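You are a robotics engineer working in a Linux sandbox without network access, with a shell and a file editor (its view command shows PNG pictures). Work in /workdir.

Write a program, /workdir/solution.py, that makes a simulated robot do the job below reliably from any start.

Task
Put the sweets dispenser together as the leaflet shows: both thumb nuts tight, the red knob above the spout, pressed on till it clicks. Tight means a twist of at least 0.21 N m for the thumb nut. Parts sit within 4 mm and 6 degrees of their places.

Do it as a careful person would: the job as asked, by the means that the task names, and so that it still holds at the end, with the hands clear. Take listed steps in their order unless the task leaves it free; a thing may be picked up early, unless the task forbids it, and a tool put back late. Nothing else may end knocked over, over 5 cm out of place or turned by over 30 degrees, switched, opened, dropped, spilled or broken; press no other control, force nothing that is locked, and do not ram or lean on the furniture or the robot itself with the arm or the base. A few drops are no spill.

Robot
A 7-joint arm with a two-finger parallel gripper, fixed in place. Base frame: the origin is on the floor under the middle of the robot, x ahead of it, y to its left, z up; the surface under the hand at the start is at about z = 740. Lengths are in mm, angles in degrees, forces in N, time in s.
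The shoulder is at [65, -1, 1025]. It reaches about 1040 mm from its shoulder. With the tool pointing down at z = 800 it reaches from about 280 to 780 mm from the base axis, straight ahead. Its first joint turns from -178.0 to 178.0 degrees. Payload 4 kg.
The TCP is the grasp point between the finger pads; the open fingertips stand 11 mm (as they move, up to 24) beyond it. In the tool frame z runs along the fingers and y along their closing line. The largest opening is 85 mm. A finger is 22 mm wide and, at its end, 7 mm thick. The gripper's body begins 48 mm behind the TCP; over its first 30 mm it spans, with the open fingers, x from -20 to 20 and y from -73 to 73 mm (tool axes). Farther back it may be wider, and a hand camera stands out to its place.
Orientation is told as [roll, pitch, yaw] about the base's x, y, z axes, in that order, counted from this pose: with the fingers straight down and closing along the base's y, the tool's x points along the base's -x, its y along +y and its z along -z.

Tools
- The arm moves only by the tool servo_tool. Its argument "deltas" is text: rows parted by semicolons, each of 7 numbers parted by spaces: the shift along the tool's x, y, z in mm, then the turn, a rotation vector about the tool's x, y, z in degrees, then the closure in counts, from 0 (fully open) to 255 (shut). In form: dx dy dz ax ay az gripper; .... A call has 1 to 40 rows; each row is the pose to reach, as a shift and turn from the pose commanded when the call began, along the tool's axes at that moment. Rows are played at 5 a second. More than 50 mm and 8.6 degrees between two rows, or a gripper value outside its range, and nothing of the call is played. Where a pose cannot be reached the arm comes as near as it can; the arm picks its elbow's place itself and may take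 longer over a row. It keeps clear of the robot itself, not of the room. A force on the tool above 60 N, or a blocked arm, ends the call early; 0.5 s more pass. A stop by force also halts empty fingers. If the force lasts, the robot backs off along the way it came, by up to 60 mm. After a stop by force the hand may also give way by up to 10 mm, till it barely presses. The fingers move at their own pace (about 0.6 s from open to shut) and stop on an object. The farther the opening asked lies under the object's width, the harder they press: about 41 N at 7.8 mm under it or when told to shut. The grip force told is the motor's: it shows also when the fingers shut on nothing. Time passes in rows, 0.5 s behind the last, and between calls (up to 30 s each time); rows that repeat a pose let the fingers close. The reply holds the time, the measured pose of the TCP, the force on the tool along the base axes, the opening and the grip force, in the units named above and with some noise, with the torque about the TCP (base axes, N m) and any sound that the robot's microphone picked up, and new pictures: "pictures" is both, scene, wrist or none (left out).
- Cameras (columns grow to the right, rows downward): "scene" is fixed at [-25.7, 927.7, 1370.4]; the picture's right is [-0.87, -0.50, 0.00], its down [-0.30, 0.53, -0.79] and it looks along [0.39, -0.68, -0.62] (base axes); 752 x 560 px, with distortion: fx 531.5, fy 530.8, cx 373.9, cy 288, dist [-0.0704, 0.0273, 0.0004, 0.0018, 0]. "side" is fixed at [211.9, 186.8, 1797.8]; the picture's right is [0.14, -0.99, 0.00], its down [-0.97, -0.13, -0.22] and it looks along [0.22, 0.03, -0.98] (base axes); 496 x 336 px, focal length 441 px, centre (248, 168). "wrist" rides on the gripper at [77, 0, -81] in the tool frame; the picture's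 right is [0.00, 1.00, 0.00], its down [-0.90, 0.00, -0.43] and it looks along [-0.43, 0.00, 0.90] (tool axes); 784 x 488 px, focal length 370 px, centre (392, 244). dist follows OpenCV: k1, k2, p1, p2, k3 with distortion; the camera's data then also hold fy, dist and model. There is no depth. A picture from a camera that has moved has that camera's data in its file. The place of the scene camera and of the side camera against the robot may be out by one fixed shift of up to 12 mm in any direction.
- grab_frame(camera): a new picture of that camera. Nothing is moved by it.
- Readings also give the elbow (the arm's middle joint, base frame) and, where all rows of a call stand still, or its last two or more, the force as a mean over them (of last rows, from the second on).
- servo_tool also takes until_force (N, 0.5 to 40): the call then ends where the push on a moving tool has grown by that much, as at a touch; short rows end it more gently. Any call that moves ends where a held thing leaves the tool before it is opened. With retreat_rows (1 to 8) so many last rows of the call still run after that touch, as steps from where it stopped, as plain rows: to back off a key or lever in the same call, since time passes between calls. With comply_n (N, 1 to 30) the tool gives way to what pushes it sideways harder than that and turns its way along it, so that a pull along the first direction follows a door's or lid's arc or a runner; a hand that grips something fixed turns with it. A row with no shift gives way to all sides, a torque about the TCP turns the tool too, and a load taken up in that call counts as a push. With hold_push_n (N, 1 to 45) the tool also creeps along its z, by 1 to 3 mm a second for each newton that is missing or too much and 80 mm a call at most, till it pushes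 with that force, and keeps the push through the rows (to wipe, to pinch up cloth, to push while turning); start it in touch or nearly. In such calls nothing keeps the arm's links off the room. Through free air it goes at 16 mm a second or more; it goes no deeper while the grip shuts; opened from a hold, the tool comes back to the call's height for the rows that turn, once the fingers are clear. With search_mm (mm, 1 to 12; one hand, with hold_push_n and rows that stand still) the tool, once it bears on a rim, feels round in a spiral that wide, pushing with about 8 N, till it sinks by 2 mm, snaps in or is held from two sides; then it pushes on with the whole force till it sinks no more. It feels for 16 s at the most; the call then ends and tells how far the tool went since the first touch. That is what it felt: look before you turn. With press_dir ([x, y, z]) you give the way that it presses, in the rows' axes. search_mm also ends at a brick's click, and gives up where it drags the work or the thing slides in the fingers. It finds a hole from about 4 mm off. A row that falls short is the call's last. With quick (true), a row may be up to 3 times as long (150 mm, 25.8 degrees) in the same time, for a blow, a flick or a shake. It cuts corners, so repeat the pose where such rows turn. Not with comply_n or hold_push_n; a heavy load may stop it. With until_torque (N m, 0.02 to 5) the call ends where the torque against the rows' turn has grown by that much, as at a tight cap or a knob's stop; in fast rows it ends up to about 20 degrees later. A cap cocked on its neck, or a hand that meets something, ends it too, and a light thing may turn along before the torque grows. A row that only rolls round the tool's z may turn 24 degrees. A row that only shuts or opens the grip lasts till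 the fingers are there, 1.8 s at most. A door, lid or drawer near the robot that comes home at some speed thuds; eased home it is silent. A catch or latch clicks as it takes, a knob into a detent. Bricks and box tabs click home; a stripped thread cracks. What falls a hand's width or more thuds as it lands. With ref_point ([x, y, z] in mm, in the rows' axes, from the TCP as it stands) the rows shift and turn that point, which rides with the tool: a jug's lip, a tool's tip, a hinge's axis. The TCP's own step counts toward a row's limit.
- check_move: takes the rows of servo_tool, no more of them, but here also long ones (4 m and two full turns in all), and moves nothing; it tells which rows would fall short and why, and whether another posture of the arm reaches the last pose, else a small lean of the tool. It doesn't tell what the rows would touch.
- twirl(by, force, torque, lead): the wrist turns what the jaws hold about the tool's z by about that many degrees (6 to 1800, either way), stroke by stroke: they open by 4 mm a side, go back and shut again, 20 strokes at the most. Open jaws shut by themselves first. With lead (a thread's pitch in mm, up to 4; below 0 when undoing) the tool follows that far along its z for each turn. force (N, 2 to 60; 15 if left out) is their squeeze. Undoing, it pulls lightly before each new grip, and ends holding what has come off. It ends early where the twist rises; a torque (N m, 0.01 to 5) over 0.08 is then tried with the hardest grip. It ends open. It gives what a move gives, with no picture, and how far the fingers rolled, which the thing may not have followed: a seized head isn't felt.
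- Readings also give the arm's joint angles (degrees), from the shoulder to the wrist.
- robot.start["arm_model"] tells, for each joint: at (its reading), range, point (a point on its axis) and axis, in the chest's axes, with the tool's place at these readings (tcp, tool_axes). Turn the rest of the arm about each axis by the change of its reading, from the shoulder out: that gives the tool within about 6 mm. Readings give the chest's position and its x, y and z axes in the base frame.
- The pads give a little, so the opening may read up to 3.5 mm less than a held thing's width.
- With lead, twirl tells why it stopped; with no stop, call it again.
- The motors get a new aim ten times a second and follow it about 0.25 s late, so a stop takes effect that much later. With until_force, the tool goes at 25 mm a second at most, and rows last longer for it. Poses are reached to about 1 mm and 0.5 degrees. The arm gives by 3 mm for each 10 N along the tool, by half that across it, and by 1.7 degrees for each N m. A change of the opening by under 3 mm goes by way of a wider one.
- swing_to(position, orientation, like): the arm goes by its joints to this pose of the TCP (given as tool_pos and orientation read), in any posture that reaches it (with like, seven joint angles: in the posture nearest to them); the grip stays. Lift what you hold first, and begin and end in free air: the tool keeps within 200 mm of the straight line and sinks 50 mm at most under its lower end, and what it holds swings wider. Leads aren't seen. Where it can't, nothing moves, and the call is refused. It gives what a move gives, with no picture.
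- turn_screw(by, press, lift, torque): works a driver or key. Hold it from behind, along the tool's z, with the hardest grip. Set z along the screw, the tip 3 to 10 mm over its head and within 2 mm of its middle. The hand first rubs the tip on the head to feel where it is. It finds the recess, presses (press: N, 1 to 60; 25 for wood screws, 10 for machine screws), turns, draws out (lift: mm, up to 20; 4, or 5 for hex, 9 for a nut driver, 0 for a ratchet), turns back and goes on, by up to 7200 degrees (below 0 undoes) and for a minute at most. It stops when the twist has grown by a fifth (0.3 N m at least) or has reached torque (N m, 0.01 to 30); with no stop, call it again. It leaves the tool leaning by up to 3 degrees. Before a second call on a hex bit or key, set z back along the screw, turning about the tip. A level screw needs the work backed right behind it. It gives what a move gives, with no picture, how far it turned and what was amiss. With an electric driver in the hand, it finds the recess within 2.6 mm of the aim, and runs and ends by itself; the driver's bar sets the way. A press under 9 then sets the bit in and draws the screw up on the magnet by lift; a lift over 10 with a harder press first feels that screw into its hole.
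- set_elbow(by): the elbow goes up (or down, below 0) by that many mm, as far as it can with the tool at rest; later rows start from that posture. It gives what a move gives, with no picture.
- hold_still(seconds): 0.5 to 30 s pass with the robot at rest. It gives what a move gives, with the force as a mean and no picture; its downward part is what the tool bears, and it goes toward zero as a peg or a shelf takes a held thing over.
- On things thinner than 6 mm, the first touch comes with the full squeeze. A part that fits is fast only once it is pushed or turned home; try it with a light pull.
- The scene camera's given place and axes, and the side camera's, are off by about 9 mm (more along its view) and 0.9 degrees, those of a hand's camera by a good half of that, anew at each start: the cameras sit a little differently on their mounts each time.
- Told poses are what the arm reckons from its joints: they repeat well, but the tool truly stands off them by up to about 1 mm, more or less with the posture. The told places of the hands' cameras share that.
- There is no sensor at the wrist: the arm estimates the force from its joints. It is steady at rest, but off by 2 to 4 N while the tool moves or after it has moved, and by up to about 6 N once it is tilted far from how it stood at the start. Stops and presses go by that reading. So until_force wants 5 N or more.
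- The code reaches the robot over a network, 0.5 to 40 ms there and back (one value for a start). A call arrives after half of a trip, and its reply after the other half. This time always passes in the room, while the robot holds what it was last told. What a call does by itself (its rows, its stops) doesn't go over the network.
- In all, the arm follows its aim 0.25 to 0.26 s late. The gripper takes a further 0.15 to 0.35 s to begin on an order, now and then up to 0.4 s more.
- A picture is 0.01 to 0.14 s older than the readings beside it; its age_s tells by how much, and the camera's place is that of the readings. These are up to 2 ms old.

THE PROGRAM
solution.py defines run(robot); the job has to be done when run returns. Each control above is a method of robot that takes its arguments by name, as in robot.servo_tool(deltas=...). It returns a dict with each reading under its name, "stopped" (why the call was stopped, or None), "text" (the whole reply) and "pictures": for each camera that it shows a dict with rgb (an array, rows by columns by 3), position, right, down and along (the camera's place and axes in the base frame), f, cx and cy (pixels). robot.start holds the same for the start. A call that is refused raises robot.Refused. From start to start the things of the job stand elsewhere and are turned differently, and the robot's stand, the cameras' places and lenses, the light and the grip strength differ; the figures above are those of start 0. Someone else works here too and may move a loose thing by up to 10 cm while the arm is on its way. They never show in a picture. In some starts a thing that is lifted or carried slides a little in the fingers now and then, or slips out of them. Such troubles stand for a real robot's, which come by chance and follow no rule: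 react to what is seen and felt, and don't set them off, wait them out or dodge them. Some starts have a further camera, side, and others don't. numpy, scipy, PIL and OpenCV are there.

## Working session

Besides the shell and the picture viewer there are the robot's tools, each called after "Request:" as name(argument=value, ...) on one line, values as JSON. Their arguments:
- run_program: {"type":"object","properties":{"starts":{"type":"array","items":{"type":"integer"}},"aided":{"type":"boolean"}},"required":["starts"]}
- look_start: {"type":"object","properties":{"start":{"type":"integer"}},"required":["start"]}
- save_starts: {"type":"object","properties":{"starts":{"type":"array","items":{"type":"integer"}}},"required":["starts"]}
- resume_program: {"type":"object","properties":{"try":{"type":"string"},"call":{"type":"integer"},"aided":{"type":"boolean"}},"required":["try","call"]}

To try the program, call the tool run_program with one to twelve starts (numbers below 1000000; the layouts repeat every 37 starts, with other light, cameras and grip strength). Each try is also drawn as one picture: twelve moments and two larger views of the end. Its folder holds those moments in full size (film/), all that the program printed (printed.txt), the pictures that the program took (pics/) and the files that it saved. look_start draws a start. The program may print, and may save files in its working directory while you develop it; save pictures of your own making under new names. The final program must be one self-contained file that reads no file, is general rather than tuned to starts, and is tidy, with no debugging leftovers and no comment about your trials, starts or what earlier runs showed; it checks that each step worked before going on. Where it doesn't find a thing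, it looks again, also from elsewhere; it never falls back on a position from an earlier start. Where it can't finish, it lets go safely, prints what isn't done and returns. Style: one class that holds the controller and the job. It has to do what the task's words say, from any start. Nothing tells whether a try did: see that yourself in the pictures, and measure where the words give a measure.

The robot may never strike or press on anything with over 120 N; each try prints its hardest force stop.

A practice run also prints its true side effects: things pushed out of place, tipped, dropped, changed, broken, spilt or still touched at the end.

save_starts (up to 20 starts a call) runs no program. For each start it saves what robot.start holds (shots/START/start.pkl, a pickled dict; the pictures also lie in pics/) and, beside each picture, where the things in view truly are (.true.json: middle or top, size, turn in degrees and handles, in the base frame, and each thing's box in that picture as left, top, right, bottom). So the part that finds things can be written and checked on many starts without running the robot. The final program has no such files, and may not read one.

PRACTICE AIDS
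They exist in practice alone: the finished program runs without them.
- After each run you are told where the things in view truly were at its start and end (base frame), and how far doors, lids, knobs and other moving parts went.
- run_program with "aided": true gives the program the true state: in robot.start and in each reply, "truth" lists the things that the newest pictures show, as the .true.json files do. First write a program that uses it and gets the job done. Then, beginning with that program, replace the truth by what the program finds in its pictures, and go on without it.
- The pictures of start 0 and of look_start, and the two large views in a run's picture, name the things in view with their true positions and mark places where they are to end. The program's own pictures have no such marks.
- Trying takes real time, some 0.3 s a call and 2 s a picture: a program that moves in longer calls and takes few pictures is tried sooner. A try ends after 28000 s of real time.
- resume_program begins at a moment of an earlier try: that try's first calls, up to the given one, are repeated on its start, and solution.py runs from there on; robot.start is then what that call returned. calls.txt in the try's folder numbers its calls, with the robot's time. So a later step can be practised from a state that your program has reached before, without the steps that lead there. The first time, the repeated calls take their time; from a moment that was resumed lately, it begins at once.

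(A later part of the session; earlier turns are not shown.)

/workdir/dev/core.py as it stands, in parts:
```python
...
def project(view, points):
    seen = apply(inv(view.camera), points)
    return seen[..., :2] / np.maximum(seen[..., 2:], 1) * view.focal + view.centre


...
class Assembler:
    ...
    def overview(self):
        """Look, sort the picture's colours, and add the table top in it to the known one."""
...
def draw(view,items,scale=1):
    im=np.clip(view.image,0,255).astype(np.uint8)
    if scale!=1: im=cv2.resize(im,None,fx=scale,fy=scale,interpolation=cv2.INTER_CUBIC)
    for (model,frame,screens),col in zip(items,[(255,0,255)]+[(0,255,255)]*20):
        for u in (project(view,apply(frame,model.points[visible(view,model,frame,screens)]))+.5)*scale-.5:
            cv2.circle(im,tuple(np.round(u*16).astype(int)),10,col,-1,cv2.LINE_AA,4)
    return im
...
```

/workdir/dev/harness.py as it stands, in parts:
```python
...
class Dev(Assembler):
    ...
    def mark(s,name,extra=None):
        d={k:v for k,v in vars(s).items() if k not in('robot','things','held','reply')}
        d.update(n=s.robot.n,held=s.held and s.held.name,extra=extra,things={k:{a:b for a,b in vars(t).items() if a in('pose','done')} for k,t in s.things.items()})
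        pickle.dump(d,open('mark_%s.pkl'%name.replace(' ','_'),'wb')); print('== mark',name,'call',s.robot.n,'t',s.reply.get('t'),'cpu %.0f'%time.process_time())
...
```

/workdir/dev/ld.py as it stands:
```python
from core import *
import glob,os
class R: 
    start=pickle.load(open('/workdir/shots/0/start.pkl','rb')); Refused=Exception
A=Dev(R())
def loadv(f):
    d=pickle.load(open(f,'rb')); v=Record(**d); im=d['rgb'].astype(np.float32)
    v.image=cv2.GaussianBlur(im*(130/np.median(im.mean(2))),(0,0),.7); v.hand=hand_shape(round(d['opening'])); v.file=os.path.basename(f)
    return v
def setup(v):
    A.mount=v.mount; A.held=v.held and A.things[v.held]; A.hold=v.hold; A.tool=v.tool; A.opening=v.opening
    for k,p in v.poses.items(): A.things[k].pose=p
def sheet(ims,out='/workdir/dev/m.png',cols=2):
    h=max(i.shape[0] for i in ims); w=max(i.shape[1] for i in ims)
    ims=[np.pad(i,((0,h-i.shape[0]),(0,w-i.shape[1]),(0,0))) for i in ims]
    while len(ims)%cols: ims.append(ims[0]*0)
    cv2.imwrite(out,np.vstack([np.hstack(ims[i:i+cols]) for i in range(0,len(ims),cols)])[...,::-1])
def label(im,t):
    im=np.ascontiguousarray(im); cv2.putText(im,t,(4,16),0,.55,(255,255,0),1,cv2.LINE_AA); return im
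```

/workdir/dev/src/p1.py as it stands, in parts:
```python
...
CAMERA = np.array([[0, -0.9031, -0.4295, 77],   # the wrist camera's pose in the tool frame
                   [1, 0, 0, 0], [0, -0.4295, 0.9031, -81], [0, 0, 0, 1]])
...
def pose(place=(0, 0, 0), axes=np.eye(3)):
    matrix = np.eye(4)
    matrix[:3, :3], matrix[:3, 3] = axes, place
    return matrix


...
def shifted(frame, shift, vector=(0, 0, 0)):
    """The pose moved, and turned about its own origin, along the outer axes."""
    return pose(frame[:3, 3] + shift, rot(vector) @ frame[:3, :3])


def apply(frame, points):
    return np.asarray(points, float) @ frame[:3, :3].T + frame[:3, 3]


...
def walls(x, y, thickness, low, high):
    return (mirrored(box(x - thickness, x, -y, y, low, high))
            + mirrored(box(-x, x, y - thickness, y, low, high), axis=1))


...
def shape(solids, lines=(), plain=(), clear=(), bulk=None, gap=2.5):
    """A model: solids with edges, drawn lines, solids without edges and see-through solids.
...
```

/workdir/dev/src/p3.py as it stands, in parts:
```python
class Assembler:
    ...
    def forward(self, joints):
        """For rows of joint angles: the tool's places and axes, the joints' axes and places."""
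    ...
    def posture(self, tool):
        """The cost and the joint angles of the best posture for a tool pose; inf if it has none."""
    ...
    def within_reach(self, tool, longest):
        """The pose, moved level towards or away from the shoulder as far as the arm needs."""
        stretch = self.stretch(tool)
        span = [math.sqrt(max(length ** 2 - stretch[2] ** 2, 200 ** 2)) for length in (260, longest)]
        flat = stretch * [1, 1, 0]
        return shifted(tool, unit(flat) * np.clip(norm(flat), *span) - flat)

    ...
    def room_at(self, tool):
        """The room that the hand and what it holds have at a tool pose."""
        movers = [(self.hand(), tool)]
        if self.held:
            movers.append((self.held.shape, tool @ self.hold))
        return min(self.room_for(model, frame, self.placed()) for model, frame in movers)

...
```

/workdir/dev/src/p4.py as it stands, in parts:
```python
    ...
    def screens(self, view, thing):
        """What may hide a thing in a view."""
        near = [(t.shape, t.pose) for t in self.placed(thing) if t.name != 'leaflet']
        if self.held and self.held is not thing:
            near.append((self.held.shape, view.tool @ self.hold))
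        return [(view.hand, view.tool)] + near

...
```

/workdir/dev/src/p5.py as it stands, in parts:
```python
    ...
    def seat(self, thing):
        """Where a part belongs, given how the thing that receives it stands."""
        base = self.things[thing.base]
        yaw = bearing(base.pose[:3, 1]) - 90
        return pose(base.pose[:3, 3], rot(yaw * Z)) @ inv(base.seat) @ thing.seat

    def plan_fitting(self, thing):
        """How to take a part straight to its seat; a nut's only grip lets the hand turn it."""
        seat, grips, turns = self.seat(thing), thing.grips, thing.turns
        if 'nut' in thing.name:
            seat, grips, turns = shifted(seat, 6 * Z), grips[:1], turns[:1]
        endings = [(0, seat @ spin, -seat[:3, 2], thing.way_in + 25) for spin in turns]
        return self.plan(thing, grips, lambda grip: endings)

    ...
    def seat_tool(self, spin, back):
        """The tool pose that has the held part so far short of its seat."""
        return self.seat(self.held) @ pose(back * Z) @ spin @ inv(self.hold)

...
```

Request:
run_program(starts=[0,13,22,27], aided=true)

```text
start 0: the program ran to its end; ended at 788 s after 391 calls; force stops 0; side effects: none; picture: runs/031_start0/film.png
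truly, at the start (base frame, mm): catch dish middle [351.0, 174.0, 751.0], turned -8.0 degrees; wheel housing middle [431.0, 518.0, 766.0], turned -65.0 degrees; paddle wheel middle [170.0, 634.0, 759.0], turned -57.0 degrees; sweets hopper middle [219.0, 467.0, 797.0], turned -133.0 degrees; hopper baffle middle [614.0, 132.0, 770.0], turned -2.0 degrees; hopper lid middle [558.0, 267.0, 754.0], turned -140.0 degrees; sweets ticket middle [657.0, 18.0, 770.0], turned -52.0 degrees; thumb nut middle [208.0, 301.0, 747.0], turned 92.0 degrees; thumb nut middle [536.0, 23.0, 747.0], turned 78.0 degrees; dispenser knob middle [750.0, 296.0, 752.0], turned -120.0 degrees; dispenser stand middle [393.0, 351.0, 808.0], turned -45.0 degrees
truly, at the end (base frame, mm): catch dish middle [355.0, 312.0, 761.0], turned 134.0 degrees; wheel housing middle [424.0, 382.0, 836.0], turned -45.0 degrees; paddle wheel middle [416.0, 375.0, 840.0], turned 135.0 degrees; sweets hopper middle [423.0, 382.0, 921.0], turned -45.0 degrees; hopper baffle middle [614.0, 132.0, 770.0], turned -2.0 degrees; hopper lid middle [558.0, 267.0, 754.0], turned -140.0 degrees; sweets ticket middle [657.0, 18.0, 770.0], turned -52.0 degrees; thumb nut middle [492.0, 313.0, 876.0], turned -26.0 degrees; thumb nut middle [355.0, 450.0, 876.0], turned -154.0 degrees; dispenser knob middle [319.0, 556.0, 752.0], turned -155.0 degrees; dispenser stand middle [393.0, 351.0, 808.0], turned -45.0 degrees; leaflet middle [628.0, 546.0, 873.0], turned -44.0 degrees
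placed 6 ['Setback: the wheel slipped out of the fingers.', 'Setback: there is no free way for the arm.', 'Stopped, as the knob slipped out of the fingers. Not in place: knob, baffle, lid, ticket.']

start 13: the program ran to its end; ended at 1626 s after 1056 calls; force stops 0; side effects: none; picture: runs/031_start13/film.png
truly, at the start (base frame, mm): catch dish middle [617.0, 104.0, 751.0], turned 104.0 degrees; wheel housing middle [405.0, 629.0, 766.0], turned -1.0 degrees; paddle wheel middle [179.0, 488.0, 759.0], turned -15.0 degrees; sweets hopper middle [594.0, 529.0, 797.0], turned -52.0 degrees; hopper baffle middle [675.0, 197.0, 770.0], turned -69.0 degrees; hopper lid middle [738.0, 349.0, 754.0], turned 3.0 degrees; sweets ticket middle [759.0, 82.0, 770.0], turned -82.0 degrees; thumb nut middle [533.0, 183.0, 747.0], turned -94.0 degrees; thumb nut middle [679.0, 37.0, 747.0], turned -37.0 degrees; dispenser knob middle [397.0, 270.0, 752.0], turned -11.0 degrees; ticket rest middle [761.0, 82.0, 748.0], turned -82.0 degrees
truly, at the end (base frame, mm): catch dish middle [461.0, 348.0, 761.0], turned 136.0 degrees; wheel housing middle [531.0, 417.0, 836.0], turned -45.0 degrees; paddle wheel middle [525.0, 411.0, 840.0], turned -44.0 degrees; sweets hopper middle [530.0, 416.0, 921.0], turned -45.0 degrees; hopper baffle middle [531.0, 416.0, 938.0], turned -46.0 degrees; hopper lid middle [530.0, 416.0, 984.0], turned -45.0 degrees; sweets ticket middle [251.0, 514.0, 765.0], turned 90.0 degrees; thumb nut middle [599.0, 348.0, 876.0], turned -146.0 degrees; thumb nut middle [462.0, 486.0, 876.0], turned 93.0 degrees; dispenser knob middle [498.0, 384.0, 840.0], turned 136.0 degrees
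placed 9 ['Setback: the knob does not click.', 'Setback: the knob is not where it was.', 'Setback: the ticket does not go into its seat.', 'Setback: the ticket is nowhere to be seen.', 'Setback: the ticket is nowhere to be seen.', 'Setback: the ticket is nowhere to be seen.', 'Setback: the ticket is nowhere to be seen.', 'Setback: the ticket is nowhere to be seen.', 'Setback: the ticket is nowhere to be seen.', 'Setback: the ticket is nowhere to be seen.', 'Setback: the ticket is nowhere to be seen.', 'Setback: the ticket is nowhere to be seen.']

start 22: the program ran to its end; ended at 104 s after 71 calls; force stops 0; side effects: none; picture: runs/031_start22/film.png
truly, at the start (base frame, mm): catch dish middle [352.0, -119.0, 751.0], turned -140.0 degrees; wheel housing middle [511.0, 300.0, 766.0], turned 50.0 degrees; paddle wheel middle [436.0, 420.0, 759.0], turned -83.0 degrees; sweets hopper middle [631.0, 63.0, 797.0], turned 90.0 degrees; hopper baffle middle [626.0, -343.0, 770.0], turned 68.0 degrees; hopper lid middle [463.0, -191.0, 754.0], turned -96.0 degrees; sweets ticket middle [343.0, -235.0, 770.0], turned -126.0 degrees; thumb nut middle [302.0, 32.0, 747.0], turned 152.0 degrees; thumb nut middle [307.0, -35.0, 747.0], turned 85.0 degrees; dispenser knob middle [485.0, -348.0, 752.0], turned 7.0 degrees; dispenser stand middle [477.0, 70.0, 808.0], turned -90.0 degrees; ticket rest middle [344.0, -236.0, 748.0], turned -126.0 degrees; leaflet middle [788.0, 145.0, 873.0], turned -90.0 degrees
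truly, at the end (base frame, mm): catch dish middle [352.0, -119.0, 751.0], turned -140.0 degrees; wheel housing middle [511.0, 300.0, 766.0], turned 50.0 degrees; paddle wheel middle [436.0, 420.0, 759.0], turned -83.0 degrees; sweets hopper middle [631.0, 63.0, 797.0], turned 90.0 degrees; hopper baffle middle [626.0, -343.0, 770.0], turned 68.0 degrees; hopper lid middle [463.0, -191.0, 754.0], turned -96.0 degrees; sweets ticket middle [343.0, -235.0, 770.0], turned -126.0 degrees; thumb nut middle [302.0, 32.0, 747.0], turned 152.0 degrees; thumb nut middle [307.0, -35.0, 747.0], turned 85.0 degrees; dispenser knob middle [485.0, -348.0, 752.0], turned 7.0 degrees
placed 0 ['Stopped, as the housing is nowhere to be seen. Not in place: dish, housing, wheel, hopper, left nut, right nut, knob, baffle, lid, ticket.']

start 27: the program ran to its end; ended at 105 s after 85 calls; force stops 0; side effects: none; picture: runs/031_start27/film.png
truly, at the start (base frame, mm): catch dish middle [612.0, 349.0, 751.0], turned 39.0 degrees; wheel housing middle [296.0, 623.0, 766.0], turned 24.0 degrees; paddle wheel middle [178.0, 550.0, 759.0], turned -48.0 degrees; sweets hopper middle [470.0, 564.0, 797.0], turned 135.0 degrees; hopper baffle middle [565.0, 109.0, 770.0], turned -63.0 degrees; hopper lid middle [762.0, 280.0, 754.0], turned -40.0 degrees; sweets ticket middle [665.0, 187.0, 770.0], turned -28.0 degrees; thumb nut middle [263.0, 304.0, 747.0], turned 159.0 degrees; thumb nut middle [121.0, 421.0, 747.0], turned -156.0 degrees; dispenser knob middle [534.0, 231.0, 752.0], turned -98.0 degrees; dispenser stand middle [394.0, 422.0, 808.0], turned -45.0 degrees
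truly, at the end (base frame, mm): catch dish middle [612.0, 349.0, 751.0], turned 39.0 degrees; wheel housing middle [296.0, 623.0, 766.0], turned 24.0 degrees; paddle wheel middle [178.0, 550.0, 759.0], turned -48.0 degrees; sweets hopper middle [470.0, 564.0, 797.0], turned 135.0 degrees; hopper baffle middle [565.0, 109.0, 770.0], turned -63.0 degrees; hopper lid middle [762.0, 280.0, 754.0], turned -40.0 degrees; sweets ticket middle [665.0, 187.0, 770.0], turned -28.0 degrees; thumb nut middle [263.0, 304.0, 747.0], turned 159.0 degrees; thumb nut middle [121.0, 421.0, 747.0], turned -156.0 degrees; dispenser knob middle [534.0, 231.0, 752.0], turned -98.0 degrees
placed 0 ['Stopped, as the housing is nowhere to be seen. Not in place: dish, housing, wheel, hopper, left nut, right nut, knob, baffle, lid, ticket.']
```

```bash
cd /workdir; sed -i "s/if a in('pose','done')/if a in('pose','done','fell','fast')/" dev/harness.py; cut -c1-150 runs/031_start22/log.txt; cut -c1-150 runs/031_start27/log.txt | tail -7; grep -v follow_stand runs/031_start0/log.txt | cut -c1-135
```

```text
   [3 check: row 26 (row 26: joint 6, 7 at its end (1 is at the shoulder); short by 4.0 mm and 154.0 degrees; another posture of the arm reaches the l
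   [5 swing]
  find leaflet v[3, 4, 5] 1.05 at [795. 138. 873.] up [-0. -0.  1.] yaw -90 err [ 7. -7. -0.] tyaw -90.0 tilt 0
  find stand v[3, 4, 5] 1.00 at [475.  70. 807.] up [-0. -0.  1.] yaw -92 err [-2.  0. -1.] tyaw -90.0 tilt 0
cal 7 [ 3.5 -0.5  2.9]
  find leaflet v[11, 6, 12] 0.95 at [795. 142. 873.] up [-0.  0.  1.] yaw -89 err [ 7. -3. -0.] tyaw -90.0 tilt 0
  find hopper v[11, 6, 12] 1.29 at [632.  62. 797.] up [-0.  0.  1.] yaw -270 err [ 1. -1.  0.] tyaw 90.0 tilt 0
  find lid v[11, 6, 12] 1.35 at [ 463. -192.  754.] up [0. 0. 1.] yaw 84 err [ 0. -1. -0.] tyaw -96.0 tilt 0
  find baffle v[11, 6, 12] 1.41 at [ 626. -343.  770.] up [-0. -0.  1.] yaw 68 err [ 0.  0. -0.] tyaw 68.0 tilt 0
  find wheel v[11, 6, 12] 1.29 at [438. 419. 759.] up [ 1. -0. -0.] yaw -83 err [ 2. -1. -0.] tyaw -83.0 tilt 90
  find knob v[11, 6, 12] 1.45 at [ 485. -348.  752.] up [ 0. -0.  1.] yaw 10 err [-0. -0. -0.] tyaw 7.0 tilt 0
  find left nut v[11, 6, 12] 1.39 at [307. -35. 747.] up [-0. -0.  1.] yaw 9 err [-0. -0.  0.] tyaw 85.0 tilt 0
  find right nut v[11, 6, 12] 1.36 at [302.  32. 747.] up [-0.  0.  1.] yaw 10 err [-0. -0.  0.] tyaw 152.0 tilt 0
  find dish v[11, 6, 12] 1.27 at [ 352. -120.  751.] up [-0. -0.  1.] yaw 40 err [-0. -1. -0.] tyaw -140.0 tilt 0
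  find rest v[11, 6, 12] 1.24 at [ 344. -236.  748.] up [0. 0. 1.] yaw 55 err [ 0. -0.  0.] tyaw -126.0 tilt 0
  find housing v[11, 6, 12] 0.55 at [917. 470. 767.] up [-0.  0.  1.] yaw 3 err [406. 170.   1.] tyaw 50.0 tilt 0
  find housing v[13, 14, 15] 0.43 at [917. 469. 766.] up [-0. -0.  1.] yaw -0 err [406. 169.   0.] tyaw 50.0 tilt 0
  find housing v[16, 17, 18] 0.60 at [936. 369. 766.] up [0. 0. 1.] yaw -182 err [425.  69.   0.] tyaw 50.0 tilt 0
  find housing v[19, 20, 21] 0.60 at [936. 369. 766.] up [0. 0. 1.] yaw -182 err [425.  69.   0.] tyaw 50.0 tilt 0
Stopped, as the housing is nowhere to be seen. Not in place: dish, housing, wheel, hopper, left nut, right nut, knob, baffle, lid, ticket.
  find dish v[16, 11, 17] 1.21 at [612. 349. 751.] up [-0.  0.  1.] yaw 39 err [-0. -0. -0.] tyaw 39.0 tilt 0
  find rest v[16, 11, 17] 1.20 at [665. 187. 748.] up [0. 0. 1.] yaw -208 err [-1. -2.  0.] tyaw -28.0 tilt 0
  find housing v[16, 11, 17] 0.39 at [909.  72. 767.] up [0. 0. 1.] yaw -225 err [ 613. -551.    1.] tyaw 24.0 tilt 0
  find housing v[18, 19, 20] 0.39 at [909.  72. 767.] up [0. 0. 1.] yaw -225 err [ 613. -551.    1.] tyaw 24.0 tilt 0
  find housing v[21, 22, 23] 0.41 at [1044.  424.  767.] up [-0.  0.  1.] yaw -241 err [ 748. -199.    1.] tyaw 24.0 tilt 0
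  find housing v[24, 25, 26] 0.41 at [1044.  424.  767.] up [-0.  0.  1.] yaw -241 err [ 748. -199.    1.] tyaw 24.0 tilt 0
Stopped, as the housing is nowhere to be seen. Not in place: dish, housing, wheel, hopper, left nut, right nut, knob, baffle, lid, ticket.
  find leaflet v[2, 3, 4] 1.02 at [636. 546. 872.] up [0. 0. 1.] yaw -42 err [ 8. -0. -1.] tyaw -44.0 tilt 0
  find stand v[2, 3, 4] 0.82 at [390. 353. 807.] up [-0.  0.  1.] yaw -43 err [-3.  2. -1.] tyaw -45.0 tilt 0
cal 7 [ -2.8  -2.8 -10.5]
  find leaflet v[6, 11, 5] 1.01 at [631. 547. 873.] up [-0.  0.  1.] yaw -42 err [ 3.  1. -0.] tyaw -44.0 tilt 0
  find hopper v[6, 11, 5] 1.20 at [216. 467. 797.] up [-0. -0.  1.] yaw 47 err [-3. -0.  0.] tyaw -133.0 tilt 0
  find lid v[6, 11, 5] 1.37 at [556. 265. 754.] up [-0.  0.  1.] yaw 40 err [-2. -2. -0.] tyaw -140.0 tilt 0
  find baffle v[6, 11, 5] 1.36 at [612. 129. 770.] up [-0.  0.  1.] yaw -2 err [-2. -3. -0.] tyaw -2.0 tilt 0
  find wheel v[6, 11, 5] 1.18 at [169. 632. 759.] up [ 1. -0. -0.] yaw -57 err [-1. -2. -0.] tyaw -57.0 tilt 90
  find knob v[6, 11, 5] 1.38 at [747. 294. 752.] up [-0. -0.  1.] yaw 12 err [-3. -2. -0.] tyaw -120.0 tilt 0
  find left nut v[6, 11, 5] 1.34 at [533.  22. 747.] up [ 0. -0.  1.] yaw -1 err [-3. -1.  0.] tyaw 78.0 tilt 0
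  find right nut v[6, 11, 5] 1.18 at [205. 299. 747.] up [ 0. -0.  1.] yaw 11 err [-3. -2.  0.] tyaw 92.0 tilt 0
  find dish v[6, 11, 5] 1.22 at [348. 172. 751.] up [-0.  0.  1.] yaw -188 err [-3. -2. -0.] tyaw -8.0 tilt 0
  find rest v[6, 11, 5] 1.29 at [656.  17. 748.] up [0. 0. 1.] yaw -232 err [-3. -2.  0.] tyaw -52.0 tilt 0
  find housing v[6, 11, 5] 1.11 at [430. 517. 767.] up [0. 0. 1.] yaw -245 err [-1. -1.  1.] tyaw -65.0 tilt 0
== mark dish33 call 33 t 39.4 cpu 22
  find dish v[12, 13] 1.37 at [348. 173. 751.] up [0. 0. 1.] yaw -188 err [-3. -1. -0.] tyaw -8.0 tilt 0
  plan dish 24 (grip 16 w2, 0, 0) cpu 1
  v014 place_again dish 0.93 d [ 0.3 -0.2  0. ] [-0.   0.  -0.2] err [-2.5 -1.6 -0.4] yaw -0.2 tilt 0
  v015 place_again dish 0.85 d [-0.1  0.3  0. ] [-0.   0.   0.1] err [-2.6 -1.3 -0.4] yaw -0.1 tilt 0
  v016 place_again dish 0.74 d [-0.3  0.1 -0. ] [-0.  -0.  -0.2] err [-2.9 -1.2 -0.4] yaw -0.3 tilt 0
  v017 inspect dish 0.89 d [-1.7  1.2 -2.9] [1.1 1.2 0.7] err [-2.3 -0.7  1.6] yaw 0.4 tilt 0
  v018 inspect dish 0.89 d [ 0.2  0.  -0.4] [ 0.3 -0.1 -0. ] err [-1.8 -1.4  1.4] yaw 0.9 tilt 2
  offer True short 2.4 [1.3, 0.1, 1.4]
  v021 confirm dish 0.95 d [ 0.9 -0.7 -2.3] [-0.7  0.8 -0.4] err [-1.9 -1.7  0.8] yaw 0.5 tilt 0
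  seated True [0.9 0.3 0.1] [1.  0.8]
The dish is in place.
== mark housing74 call 74 t 112.0 cpu 24
  find housing v[22, 23] 1.11 at [430. 516. 767.] up [-0.  0.  1.] yaw -245 err [-1. -2.  1.] tyaw -65.0 tilt 0
  plan housing 1 (grip 0 w58, 0, 0) cpu 0
  v024 place_again housing 0.78 d [-0.5  0.1  0. ] [-0.  0.  0.] err [-1.9 -1.7  0.5] yaw -0.3 tilt 0
  v025 place_again housing 0.70 d [0.4 0.1 0. ] [-0.   0.  -0.1] err [-1.5 -1.6  0.5] yaw -0.4 tilt 0
  v026 place_again housing 0.57 d [ 0.5 -0.8  0. ] [-0.  -0.   0.1] err [-1.  -1.4 -0.5] yaw -0.3 tilt 0
  v027 inspect housing 0.80 d [0.3 0.4 1.1] [-0.2  0.1  0.1] err [-1.4 -1.2  1.4] yaw -0.2 tilt 0
  v028 inspect housing 0.83 d [ 0.1  0.  -0. ] [-0.  -0.1  0. ] err [-1.4 -0.7  0.9] yaw 0.3 tilt 0
  offer True short 0.3 [1.0, -0.2, 1.5]
  v031 confirm housing 0.85 d [-0.  -0.2  0. ] [0.  0.2 0. ] err [-1.5 -0.8  1.7] yaw -0.2 tilt 0
  seated True [-0.3  0.2  0.4] [0.5 0.2]
The housing is in place.
== mark wheel112 call 112 t 159.6 cpu 27
  find wheel v[32, 33] 1.32 at [170. 632. 759.] up [1. 0. 0.] yaw -57 err [ 0. -2. -0.] tyaw -57.0 tilt 90
  plan wheel 58 (grip 10 w3, 33, 15) cpu 0
  v034 place_again wheel 0.87 d [-0.1  0.2  0. ] [-0.  0. -0.] err [ 0.2 -1.6 -0. ] yaw 0.1 tilt 90
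  v035 place_again wheel 0.88 d [-0.1  0.5  0. ] [-0.  0.  0.] err [ 0.1 -1.1 -0. ] yaw 0.1 tilt 90
  v036 place_again wheel 0.89 d [ 0.  -0.6  0. ] [ 0.  -0.  -0.1] err [ 0.1 -1.7 -0. ] yaw 0.0 tilt 90
Setback: the wheel slipped out of the fingers.
  at t 189.8 call 136 tool [193. 625. 821.] open 0.0
== mark wheel138 call 138 t 192.4 cpu 29
  TRUTH moved wheel [178.0, 673.0, 759.0] -97.0 90 42
  find wheel v[37, 38, 39] 1.27 at [178. 671. 759.] up [ 1.   -0.01 -0.  ] yaw -97 err [-0. -2. -0.] tyaw -97.0 tilt 90
  plan wheel 30 (grip 0 w3, 29, 0) cpu 0
  v040 place_again wheel 0.83 d [-0.  -0.6  0. ] [ 0.  -0.   0.3] err [-0.4 -2.6 -0.3] yaw -0.0 tilt 90
  v041 place_again wheel 0.93 d [ 0.1 -0.1  0. ] [ 0.  0. -0.] err [-0.3 -2.7 -0.3] yaw -0.1 tilt 90
  v042 place_again wheel 0.92 d [-0.2 -0.1  0. ] [ 0.  -0.   0.3] err [-0.5 -2.8 -0.3] yaw 0.2 tilt 90
  v043 inspect wheel 0.90 d [0.3 0.5 0.9] [ 0.6 -0.1 -0.2] err [-0.3 -0.8  0.9] yaw 42.7 tilt 91
  v044 inspect wheel 0.91 d [0.1 0.1 0.3] [ 0.  -0.  -0.1] err [-0.6 -0.3  1.5] yaw 14.1 tilt 90
  offer True short 0.6 [-0.5, 1.8, 2.6]
  v049 confirm wheel 0.60 d [-1.   0.1  0.1] [ 0.8  2.1 -0.1] err [-1.2 -0.6  1.5] yaw -0.4 tilt 90
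  seated True [-0.7 -0.3  0.7] [1.1 2. ]
The wheel is in place.
== mark hopper180 call 180 t 255.0 cpu 37
  find hopper v[50, 51] 1.23 at [218. 465. 797.] up [-0.  0.  1.] yaw 47 err [-1. -2.  0.] tyaw -133.0 tilt 0
  plan hopper 5 (grip 0 w58, 0, 0) cpu 0
  v052 place_again hopper 0.93 d [0.1 0.3 0. ] [-0.  0.  0.] err [-1.  -1.8  0.3] yaw -0.2 tilt 0
  v053 place_again hopper 0.80 d [-0.3 -0.2  0. ] [-0.  0.  0.] err [-1.3 -2.   0.3] yaw -0.2 tilt 0
  v054 place_again hopper 0.75 d [ 0.4 -0.1  0. ] [-0.   0.   0.1] err [-0.9 -2.1 -0.7] yaw -0.1 tilt 0
  v055 inspect hopper 0.79 d [-0.2  0.3 -5.9] [ 0.6  0.6 -0.4] err [-0.5 -1.6  0.7] yaw -0.6 tilt 0
  v056 inspect hopper 0.89 d [ 0.1 -0.2 -0.3] [-0.8 -0.7 -0. ] err [-1.9 -0.8  0.4] yaw -0.1 tilt 1
  offer True short 0.4 [1.0, 0.2, 2.0]
  v059 confirm hopper 0.94 d [-0.7 -0.6 -0.9] [-0.3  0.1  0.1] err [-1.1 -0.6 -0.1] yaw -0.0 tilt 0
  seated True [-0.4 -0.2 -0.5] [0.7 0.2]
The hopper is in place.
== mark left nut218 call 218 t 303.4 cpu 39
  find left nut v[60, 61] 1.38 at [533.  22. 747.] up [-0.  0.  1.] yaw 10 err [-3. -1.  0.] tyaw 78.0 tilt 0
  plan left nut 12 (grip 0 w28, 0, 0) cpu 0
  v062 place_again left nut 0.84 d [ 0.2  0.1 -0. ] [-0. -0. -0.] err [-2.5 -0.4  0.4] yaw -7.6 tilt 0
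  v063 place_again left nut 0.74 d [ 0.1 -0.2  0. ] [-0.  0. -0.] err [-2.4 -0.5  0.4] yaw -7.6 tilt 0
  v064 place_again left nut 0.67 d [-0.4 -0.1 -0. ] [ 0. -0.  0.] err [-2.8 -0.6  0.4] yaw -7.6 tilt 0
  v065 inspect left nut 0.71 d [ 0.2 -0.2 -0.2] [-0.3 -1.3 -0. ] err [-0.1 -1.7 -0.4] yaw -8.0 tilt 1
  v066 inspect left nut 0.62 d [ 0.1 -0.  -0.1] [-0.  -0.4 -0. ] err [-0.5 -1.3 -0.7] yaw -8.0 tilt 1
  offer True short 6.0 [2.9, 1.1, 1.5]
  v068 inspect left nut 0.79 d [-0.2  0.5  0.2] [ 0.4  1.7 -0. ] err [-0.2 -0.6 -0.9] yaw -12.2 tilt 2
  offer True short 5.4 [1.4, 1.4, 3.1]
   [285 twirl stopped: the twist at the wrist rose to the torque asked for]
   [287 twirl stopped: the twist at the wrist rose to the torque asked for]
  v071 confirm left nut 0.78 d [ 0.5 -0.4  0.4] [ 0.4  0.4 -0.1] err [-1.6 -1.8  0.8] yaw -11.1 tilt 0
  seated True [0.6 0.1 0.4] [0.8 0.6]
The left nut is in place.
== mark right nut290 call 290 t 529.1 cpu 42
  find right nut v[72, 73] 1.39 at [207. 299. 747.] up [0. 0. 1.] yaw 10 err [-1. -2.  0.] tyaw 92.0 tilt 0
  plan right nut 14 (grip 0 w28, 0, 0) cpu 0
  v074 place_again right nut 0.90 d [0.2 0.2 0. ] [ 0. -0.  0.] err [-0.8 -2.2  0.4] yaw 8.2 tilt 0
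  v075 place_again right nut 0.72 d [-0.2 -0.1  0. ] [-0.  0.  0.] err [-1.  -2.3  0.4] yaw 8.2 tilt 0
  v076 place_again right nut 0.69 d [-0.5  0.1  0. ] [ 0.  0. -0.] err [-1.6 -2.2 -0.6] yaw 8.2 tilt 0
  v077 inspect right nut 0.79 d [-0.1  0.1  0.1] [ 0.3  0.5 -0. ] err [-2.7 -0.1  0.2] yaw 8.2 tilt 1
  v078 inspect right nut 0.72 d [-0.1  0.   0.1] [ 0.2  0.3 -0. ] err [-2.2 -0.5  0.1] yaw 8.1 tilt 1
  offer True short 5.7 [1.7, 0.0, 1.0]
   [348 twirl stopped: the twist at the wrist rose to the torque asked for]
   [350 twirl stopped: the twist at the wrist rose to the torque asked for]
  v081 confirm right nut 0.90 d [ 0.2 -0.1  0.6] [-0.6 -0.3 -0.2] err [-1.4 -1.4  1. ] yaw 10.8 tilt 0
  seated True [-0.2 -0.1  0.6] [0.7 0.7]
The right nut is in place.
== mark knob353 call 353 t 737.9 cpu 44
  find knob v[82, 83] 1.42 at [748. 295. 752.] up [0. 0. 1.] yaw -1 err [-2. -1. -0.] tyaw -120.0 tilt 0
  plan knob 158 (grip 32 w33, 60, 41) cpu 5
  v084 place_again knob 0.87 d [-0.9 -0.5 -0. ] [ 0.  0. -0.] err [-2.9 -1.4 -0.2] yaw -1.5 tilt 0
  v085 place_again knob 0.75 d [-0.1 -0.1 -0. ] [ 0. -0.  0.] err [-3.  -1.6 -0.2] yaw -1.5 tilt 0
  v086 place_again knob 0.62 d [ 0.3  0.6 -0. ] [-0.  0.  0.] err [-3.7 -1.  -0.2] yaw -1.5 tilt 0
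   [378 check: row 18, 19, 20, 21, 22, 23 (row 18: joint 7 at its end (1 is at the shoulder); short by 8.0 mm and 114.0 degrees; anothe
Setback: there is no free way for the arm.
  at t 778.6 call 386 tool [ 731.  285. 1310.] open 33.2
   [390 servo_tool stopped: stopped in row 8: the held thing left the tool; the commanded pose is now the measured one]
   [390 heard: thud]
Stopped, as the knob slipped out of the fingers. Not in place: knob, baffle, lid, ticket.
```

```bash
cd /workdir; grep -v follow_stand runs/031_start13/log.txt | sed -n '/mark left nut/,$p' | grep -v "place_again.* 0\.[6-9]" | cut -c1-135 | head -90; sed -n '376,392p' runs/031_start0/calls.txt | cut -c1-200
```

```text
== mark left nut188 call 188 t 249.5 cpu 31
  find left nut v[55, 56] 1.32 at [679.  36. 747.] up [-0.  0.  1.] yaw 10 err [-0. -1.  0.] tyaw -37.0 tilt 0
  plan left nut 10 (grip 0 w28, 0, 0) cpu 0
  v060 inspect left nut 0.78 d [-0.3  0.4  0. ] [0.1 1.9 0. ] err [-0.  -0.6 -0.8] yaw -12.7 tilt 1
  v061 inspect left nut 0.79 d [ 0.  0. -0.] [-0.1  0.  -0. ] err [ 0.2 -0.9  0.1] yaw -13.2 tilt 2
  offer True short 6.7 [-0.8, 0.2, 0.6]
   [245 twirl stopped: the twist at the wrist rose to the torque asked for]
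   [247 twirl stopped: the twist at the wrist rose to the torque asked for]
  v064 confirm left nut 0.78 d [ 0.  -0.7  0.5] [0.2 0.3 0.1] err [ 0.5 -1.4 -0.7] yaw 11.7 tilt 0
  seated True [ 0.5 -0.5  0.5] [0.8 0.4]
The left nut is in place.
== mark right nut250 call 250 t 456.0 cpu 33
  find right nut v[65, 66] 1.30 at [533. 182. 747.] up [-0.  0.  1.] yaw 10 err [-0. -1.  0.] tyaw -94.0 tilt 0
  plan right nut 10 (grip 0 w28, 0, 0) cpu 0
  v070 inspect right nut 0.71 d [ 0.2 -0.  -0.2] [-0.2 -1.4  0. ] err [ 0.9 -1.2  0. ] yaw 14.6 tilt 0
  v071 inspect right nut 0.72 d [-0.1  0.1  0.1] [0.3 0.3 0. ] err [ 0.6 -1.3 -0.4] yaw 14.7 tilt 1
  offer True short 6.8 [-1.4, 0.0, 0.5]
   [309 twirl stopped: the twist at the wrist rose to the torque asked for]
   [311 twirl stopped: the twist at the wrist rose to the torque asked for]
  v074 confirm right nut 0.78 d [-0.6  0.4 -0.3] [-0.6 -0.6  0.1] err [-0.1 -0.3 -1.4] yaw 11.0 tilt 0
  seated True [ 0.7  0.2 -0.3] [0.9 0.8]
The right nut is in place.
== mark knob314 call 314 t 681.1 cpu 35
  find knob v[75, 76] 1.38 at [397. 268. 752.] up [-0.  0.  1.] yaw 21 err [-0. -2. -0.] tyaw -11.0 tilt 0
  plan knob 123 (grip 16 w33, 45, 44) cpu 11
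  v080 inspect knob 0.75 d [-0.1 -0.8  3.2] [ 1.5 -1.5 -0.1] err [-0.2 -2.3  2.8] yaw -0.3 tilt 90
  v081 inspect knob 0.72 d [ 0.1 -0.2  1. ] [ 0.1 -0.   0. ] err [ 0.  -2.4  3.2] yaw 3.7 tilt 88
  offer True short 16.1 [-0.4, 0.8, 0.3]
  v084 inspect knob 0.69 d [ 0.  -0.1  0.5] [ 0.  -0.   0.2] err [-0.5 -1.7  4.5] yaw 3.9 tilt 88
  offer True short 17.6 [0.3, -0.6, 1.6]
  v087 inspect knob 0.79 d [ 0.  -0.   0.2] [ 0.  -0.  -0.1] err [-0.3 -2.   4.3] yaw 3.8 tilt 88
  offer True short 17.0 [0.2, -0.9, 1.6]
  v090 inspect knob 0.79 d [ 0.1 -0.   0.3] [ 0. -0.  0.] err [-0.4 -1.7  5. ] yaw 4.1 tilt 88
  offer True short 17.8 [0.4, -0.7, 1.4]
Setback: the knob does not click.
  at t 765.5 call 373 tool [477. 363. 848.] open 33.1
== mark knob381 call 381 t 785.3 cpu 49
  find knob v[93, 94, 95] 1.35 at [254. 515. 751.] up [-0.01  0.01  1.  ] yaw 13 err [ 1. -1. -1.] tyaw 167.0 tilt 0
  plan knob 129 (grip 16 w33, 44, 45) cpu 8
Setback: the knob is not where it was.
  at t 835.0 call 409 tool [243. 519. 766.] open 33.1
== mark knob411 call 411 t 837.7 cpu 60
  find knob v[99, 100, 101] 1.34 at [254. 516. 751.] up [ 0.01  0.03 -1.  ] yaw 9 err [-0. -1. -1.] tyaw 167.0 tilt 0
  plan knob None cpu 4
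  plan knob 614 (grip 32 w33, 43, 59) cpu 6
  v104 place_again knob 0.56 d [-0.1  0.2  0. ] [0. 0. 0.] err [ 1.8 -1.3 -0.9] yaw -8.1 tilt 0
== mark knob449 call 449 t 915.2 cpu 74
   [456 check: row 13, 14, 15 (row 13: joint 6, 7 at its end (1 is at the shoulder); short by 5.0 mm and 10.0 degrees; another posture 
   [458 swing]
  find knob v[105, 106, 107] 1.21 at [255. 524. 756.] up [0.99 0.13 0.04] yaw 45 err [ 0. -1. -1.] tyaw 127.0 tilt 87
  plan knob 120 (grip 16 w33, 28, 30) cpu 5
  v111 inspect knob 0.63 d [-0.7 -0.4  0.8] [ 0.5 -0.5  0.1] err [ 0.1 -0.2 -0.2] yaw -1.4 tilt 89
  v112 inspect knob 0.61 d [-0.5 -0.4  0.1] [0.1 0.  0.2] err [-0.2 -1.  -0.4] yaw -0.3 tilt 88
   [495 heard: snap]
  offer True short 0.5 [-0.3, -1.0, 0.2]
  v117 confirm knob 0.72 d [-1.  -0.9 -0.2] [-0.5  0.6  0.4] err [-0.5 -2.1  0.5] yaw -1.0 tilt 90
  seated True [ 0.5 -0.2  2.2] [2.2 0.8]
The knob is in place.
== mark baffle498 call 498 t 1010.5 cpu 84
   [500 swing]
  find baffle v[118, 119] 1.29 at [675. 195. 770.] up [-0.  0.  1.] yaw -249 err [ 0. -2. -0.] tyaw -69.0 tilt 0
  plan baffle 21 (grip 0 w13, 0, 0) cpu 0
  v123 inspect baffle 0.80 d [-0.3 -0.3 -0.8] [-0.3  0.2 -0.1] err [ 0.2 -0.7 -1.4] yaw -0.7 tilt 0
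  v124 inspect baffle 0.79 d [ 0.   0.  -0.1] [ 0.2 -0.1  0. ] err [ 0.5 -1.2 -1.3] yaw -0.4 tilt 0
  offer True short 0.5 [0.0, 0.3, 0.8]
  v129 confirm baffle 0.69 d [-0.4  0.4  0.8] [-0.1  0.  -0.5] err [-0.1 -0.7  0.7] yaw 0.3 tilt 0
  seated True [0.2 0.5 1.3] [1.3 0.4]
The baffle is in place.
== mark lid537 call 537 t 1071.1 cpu 87
  find lid v[130, 131] 1.30 at [739. 347. 754.] up [ 0. -0.  1.] yaw 3 err [ 1. -2. -0.] tyaw 3.0 tilt 0
  plan lid 56 (grip 16 w15, 15, 15) cpu 1
  v135 inspect lid 0.69 d [ 0.1 -0.  -0.5] [-0.3 -0.3 -0.1] err [-0.2 -1.  -0.4] yaw -0.6 tilt 0
  v136 inspect lid 0.69 d [-0.1  0.  -0. ] [ 0.   0.1 -0.1] err [ 0.1 -1.1 -1.2] yaw -0.6 tilt 0
  offer True short -0.1 [0.2, 0.1, 0.1]
  v141 confirm lid 0.88 d [0.1 0.2 0.6] [ 0.3 -0.2  0. ] err [-0.1 -0.7  0. ] yaw -0.1 tilt 0
  seated True [-0.3 -0.1  0.5] [0.7 0.5]
The lid is in place.
== mark ticket575 call 575 t 1118.5 cpu 90
  find rest v[142, 143] 1.16 at [762.  81. 748.] up [-0.  0.  1.] yaw -262 err [ 1. -1. -0.] tyaw -82.0 tilt 0
  plan ticket 40 (grip 0 w3, 4, 0) cpu 1
  v144 place_again ticket 1.00 d [-0.1 -0.   0. ] [ 0.   0.  -0.1] err [ 0.3 -1.5 -0.2] yaw 0.2 tilt 5
  v147 inspect ticket 0.91 d [ 0.4 -0.7  2.4] [-1.6 -1.3  0. ] err [ 1.8 -2.7  2.1] yaw -0.2 tilt 0
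  v148 inspect ticket 0.93 d [ 0.2 -0.2  0.2] [-0.1 -0.1  0.1] err [ 2.5 -2.8  1.9] yaw -0.2 tilt 2
  offer True short 17.3 [0.1, 0.7, 1.9]
  v151 inspect ticket 0.91 d [-0. -0.  0.] [ 0.   0.  -0.1] err [ 2.2 -3.6  2.6] yaw -0.4 tilt 2
  offer True short 17.3 [-0.4, 0.8, 1.8]
  v154 inspect ticket 0.91 d [ 0.1 -0.1  0.1] [-0.  -0.1  0. ] err [ 2.5 -3.7  2.4] yaw -0.2 tilt 2
  offer True short 16.8 [-0.8, -0.1, 1.0]
  v157 inspect ticket 0.90 d [-0.1 -0.  -0. ] [-0.1  0.1  0. ] err [ 2.7 -2.9  2.2] yaw -0.2 tilt 2
  offer True short 17.5 [-0.3, 0.1, 2.0]
376 770.1 s grab_frame
377 771.1 s servo_tool
378 772.0 s check_move
379 775.2 s servo_tool
380 776.2 s servo_tool
381 777.4 s servo_tool
382 778.6 s servo_tool
383 779.6 s servo_tool
384 779.9 s check_move
385 784.3 s servo_tool
386 786.2 s servo_tool
387 787.8 s servo_tool
```

```bash
cd /workdir/dev; cat > crop.py <<'E'
from ld import *
# crop.py folder scale n n n ... : crops round the fitted thing
ims=[]; sc=float(sys.argv[2]); h=int(200/sc)
for n in sys.argv[3:]:
    v=loadv(glob.glob('/workdir/runs/%s/v%03d_*.pkl'%(sys.argv[1],int(n)))[0]); setup(v); th=A.things[v.name]
    u=project(v,apply(v.frame,th.shape.middle)).astype(int)
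    im=draw(v,[(th.shape,v.frame,A.screens(v,th))],sc); im=np.pad(im,((200,200),(200,200),(0,0))); u=(u*sc).astype(int)
    ims.append(label(im[max(u[1],0):u[1]+400,max(u[0],0):u[0]+400][::-1,::-1],v.file[:-4]))
sheet(ims,cols=4)
E
OMP_NUM_THREADS=1 python3 crop.py 031_start13 2.5 78 79 80 90 97 98 111 112 145 146 147 148
```

```text
(no output)
```

View /workdir/dev/m.png

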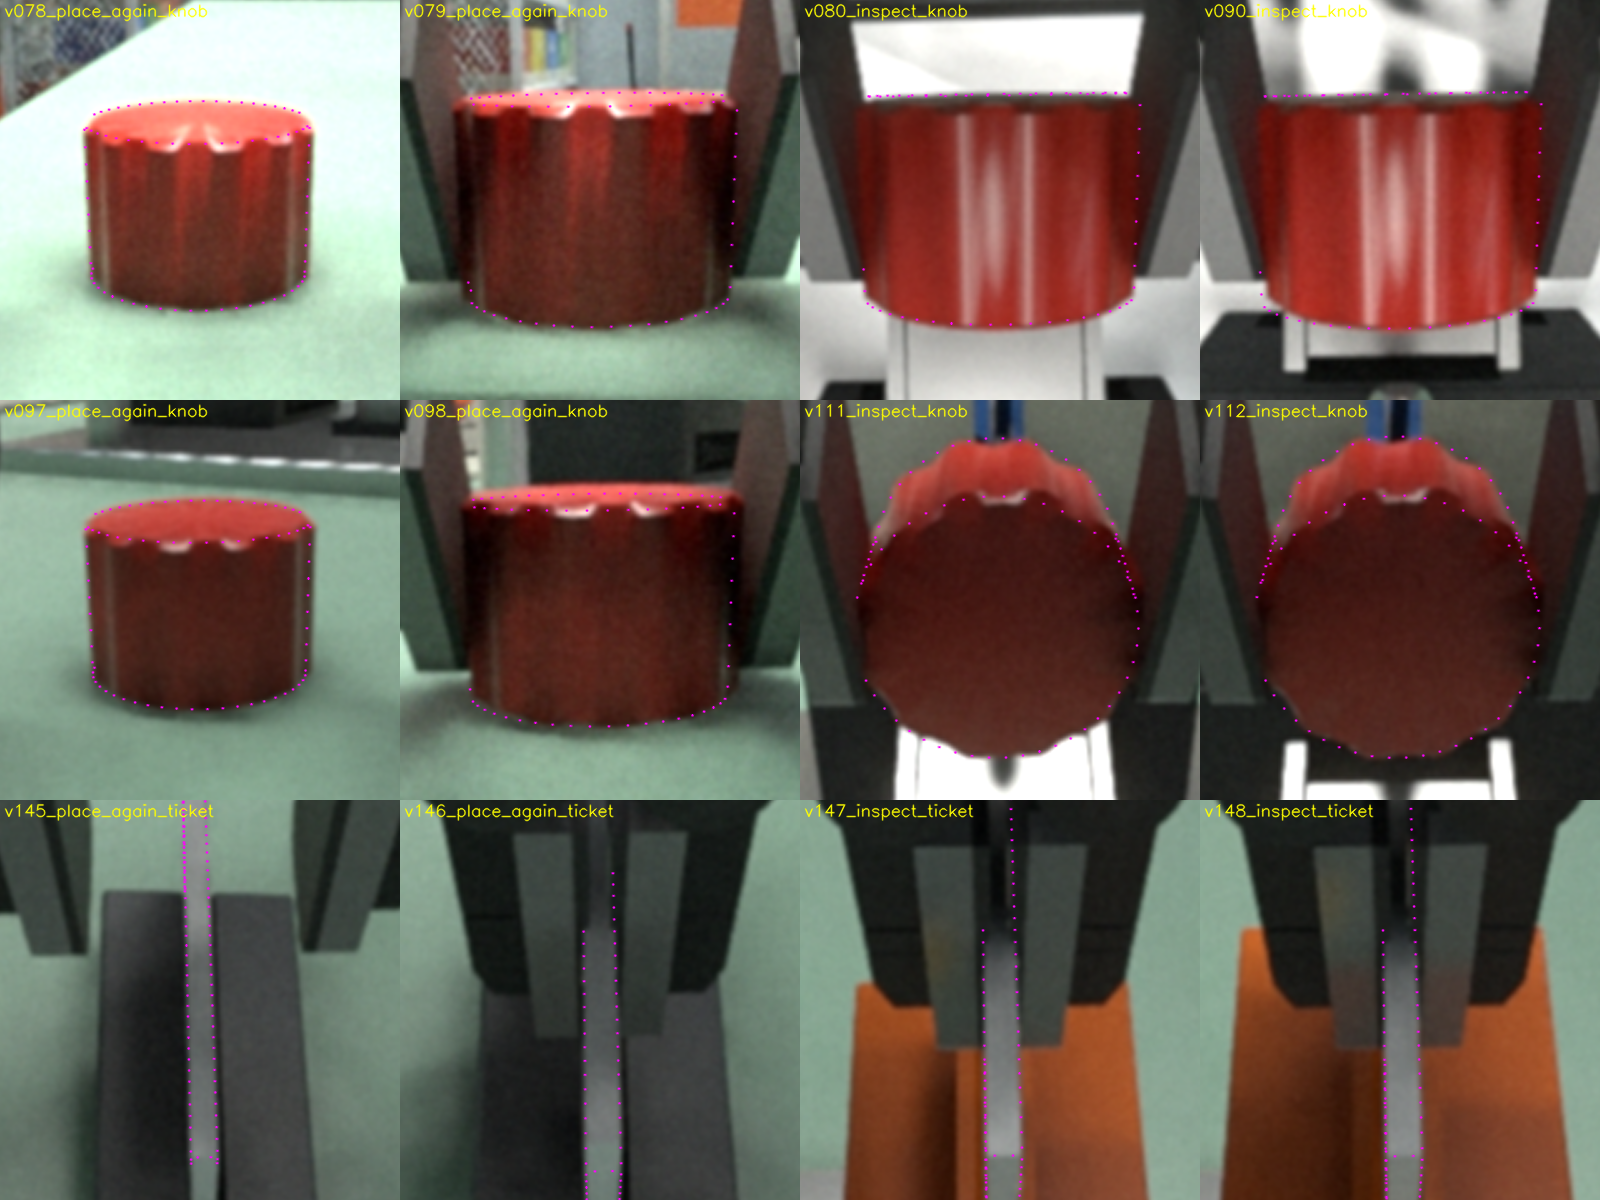

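```bash
cd /workdir/dev; cat > t10.py <<'E'
from ld import *
v=loadv(glob.glob('/workdir/runs/031_start0/v086*.pkl')[0]); setup(v)
o=loadv(glob.glob('/workdir/runs/031_start0/v083*.pkl')[0]); A.table=o.table; A.look=lambda:o; A.overview()
for n in ('dish','housing','wheel','hopper','left nut','right nut'): A.things[n].done=True
k=A.things['knob']; k.pose=v.frame; p=A.plan_fitting(k)
A.held=k; A.hold=inv(v.tool)@k.pose; A.tool=shifted(v.tool,30*Z); A.opening=33
print('walls',A.walls.round(2)); c,j=A.posture(A.tool); print('pick',c,j.round(0)); A.joints=j
spin=inv(A.seat(k))@p.goal; goal=A.seat_tool(spin,49); print('goal',goal[:3,3].round(0),A.posture(goal))
print('cam dir in knob',(inv(A.hold)@CAMERA)[:3,3].round(0))
for height in np.arange(950,1350,40):
    up,over=[A.within_reach(shifted(t,max(0,height-t[2,3])*Z),700) for t in (A.tool,goal)]
    (c1,first),(c2,last)=A.posture(up),A.posture(over)
    def room_(a,b):
        P,R,_,_=A.forward(np.linspace(a,b,25)); r=[A.room_at(pose(x,y)) for x,y in zip(P,R)]; i=np.argmin(r); return round(r[i]),P[i].round(0)
    print(height,round(c1,0),round(c2,0),first is not None and first.round(0),last is not None and last.round(0),first is not None and last is not None and room_(first,last))
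E
OMP_NUM_THREADS=1 python3 t10.py
```

```text
walls [[    1.      -0.09 -1022.99]
 [    0.71    -0.71  -643.47]
 [   -0.73     0.68  -561.94]
 [   -0.59     0.81  -687.26]
 [    0.71     0.71  -989.95]
 [    0.63     0.78  -999.25]]
pick 3.799085240717943 [ 20.  59.  -0. 102.  12. -41.  -4.]
goal [338. 313. 858.] (np.float64(43.44908095952264), array([ 76.11089587,  30.07489468,   0.09625089, 131.72462454,
        86.05863118,  39.234548  ,  77.31118749]))
cam dir in knob [ 52.   1. 130.]
950 7.0 28.0 [ 19.  39.  -0. 102.  21. -22. -14.] [ 76.  16.   0. 126.  64.  44. 106.] (-30, array([472., 380., 887.]))
990 9.0 24.0 [ 19.  35.  -0. 100.  27. -17. -21.] [ 76.  11.   0. 122.  57.  49. 117.] (-18, array([475., 377., 939.]))
1030 14.0 22.0 [ 19.  31.  -0.  98.  41. -12. -35.] [ 76.   7.   0. 118.  52.  54. 125.] (-10, array([452., 368., 998.]))
1070 25.0 21.0 [ 19.  28.  -1.  95.  71.  -8. -66.] [ 76.   4.   0. 113.  48.  59. 133.] (42, array([ 386.,  339., 1070.]))
1110 23.0 20.0 [ 19.  25.  -0.  91. -64.   9.  68.] [ 76.   2.   0. 108.  45.  64. 139.] (20, array([ 347.,  389., 1041.]))
1150 13.0 20.0 [ 19.  23.  -0.  87. -36.  13.  40.] [ 76.   0.   0. 102.  42.  70. 145.] (53, array([ 423.,  402., 1090.]))
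1190 9.0 20.0 [ 19.  22.  -0.  81. -24.  19.  28.] [ 76.  -1.   0.  95.  41.  75. 150.] (91, array([ 428.,  389., 1137.]))
1230 7.0 22.0 [ 19.  21.  -0.  75. -18.  25.  21.] [ 76.  -1.   0.  88.  40.  81. 155.] (132, array([ 457.,  388., 1182.]))
1270 5.0 28.0 [ 19.  21.  -0.  68. -15.  32.  17.] [ 76.  -0.   0.  80.  39.  86. 159.] (173, array([ 467.,  384., 1227.]))
1310 4.0 40.0 [ 20.  21.  -0.  60. -12.  40.  14.] [ 76.   1.   0.  71.  39.  92. 164.] (214, array([ 668.,  333., 1295.]))
```

```bash
cd /workdir/dev; cat > t11.py <<'E'
from ld import *
ims=[]
for n,p in ((99,[254,516,752]),(100,[254,516,752]),(105,[255,524,756]),(106,[255,524,756]),(107,[255,524,756]),(108,[255,524,756]),(55,[679,36,747]),(56,[679,36,747])):
    v=loadv(glob.glob('/workdir/runs/031_start13/v%03d_*.pkl'%n)[0]); u=project(v,np.array(p,float)).astype(int)
    ims.append(label(cv2.resize(np.ascontiguousarray(v.rgb[u[1]-50:u[1]+50,u[0]-50:u[0]+50]),None,fx=3,fy=3,interpolation=cv2.INTER_CUBIC),str(n)))
sheet(ims,cols=4)
E
OMP_NUM_THREADS=1 python3 t11.py
```

```text
(no output)
```

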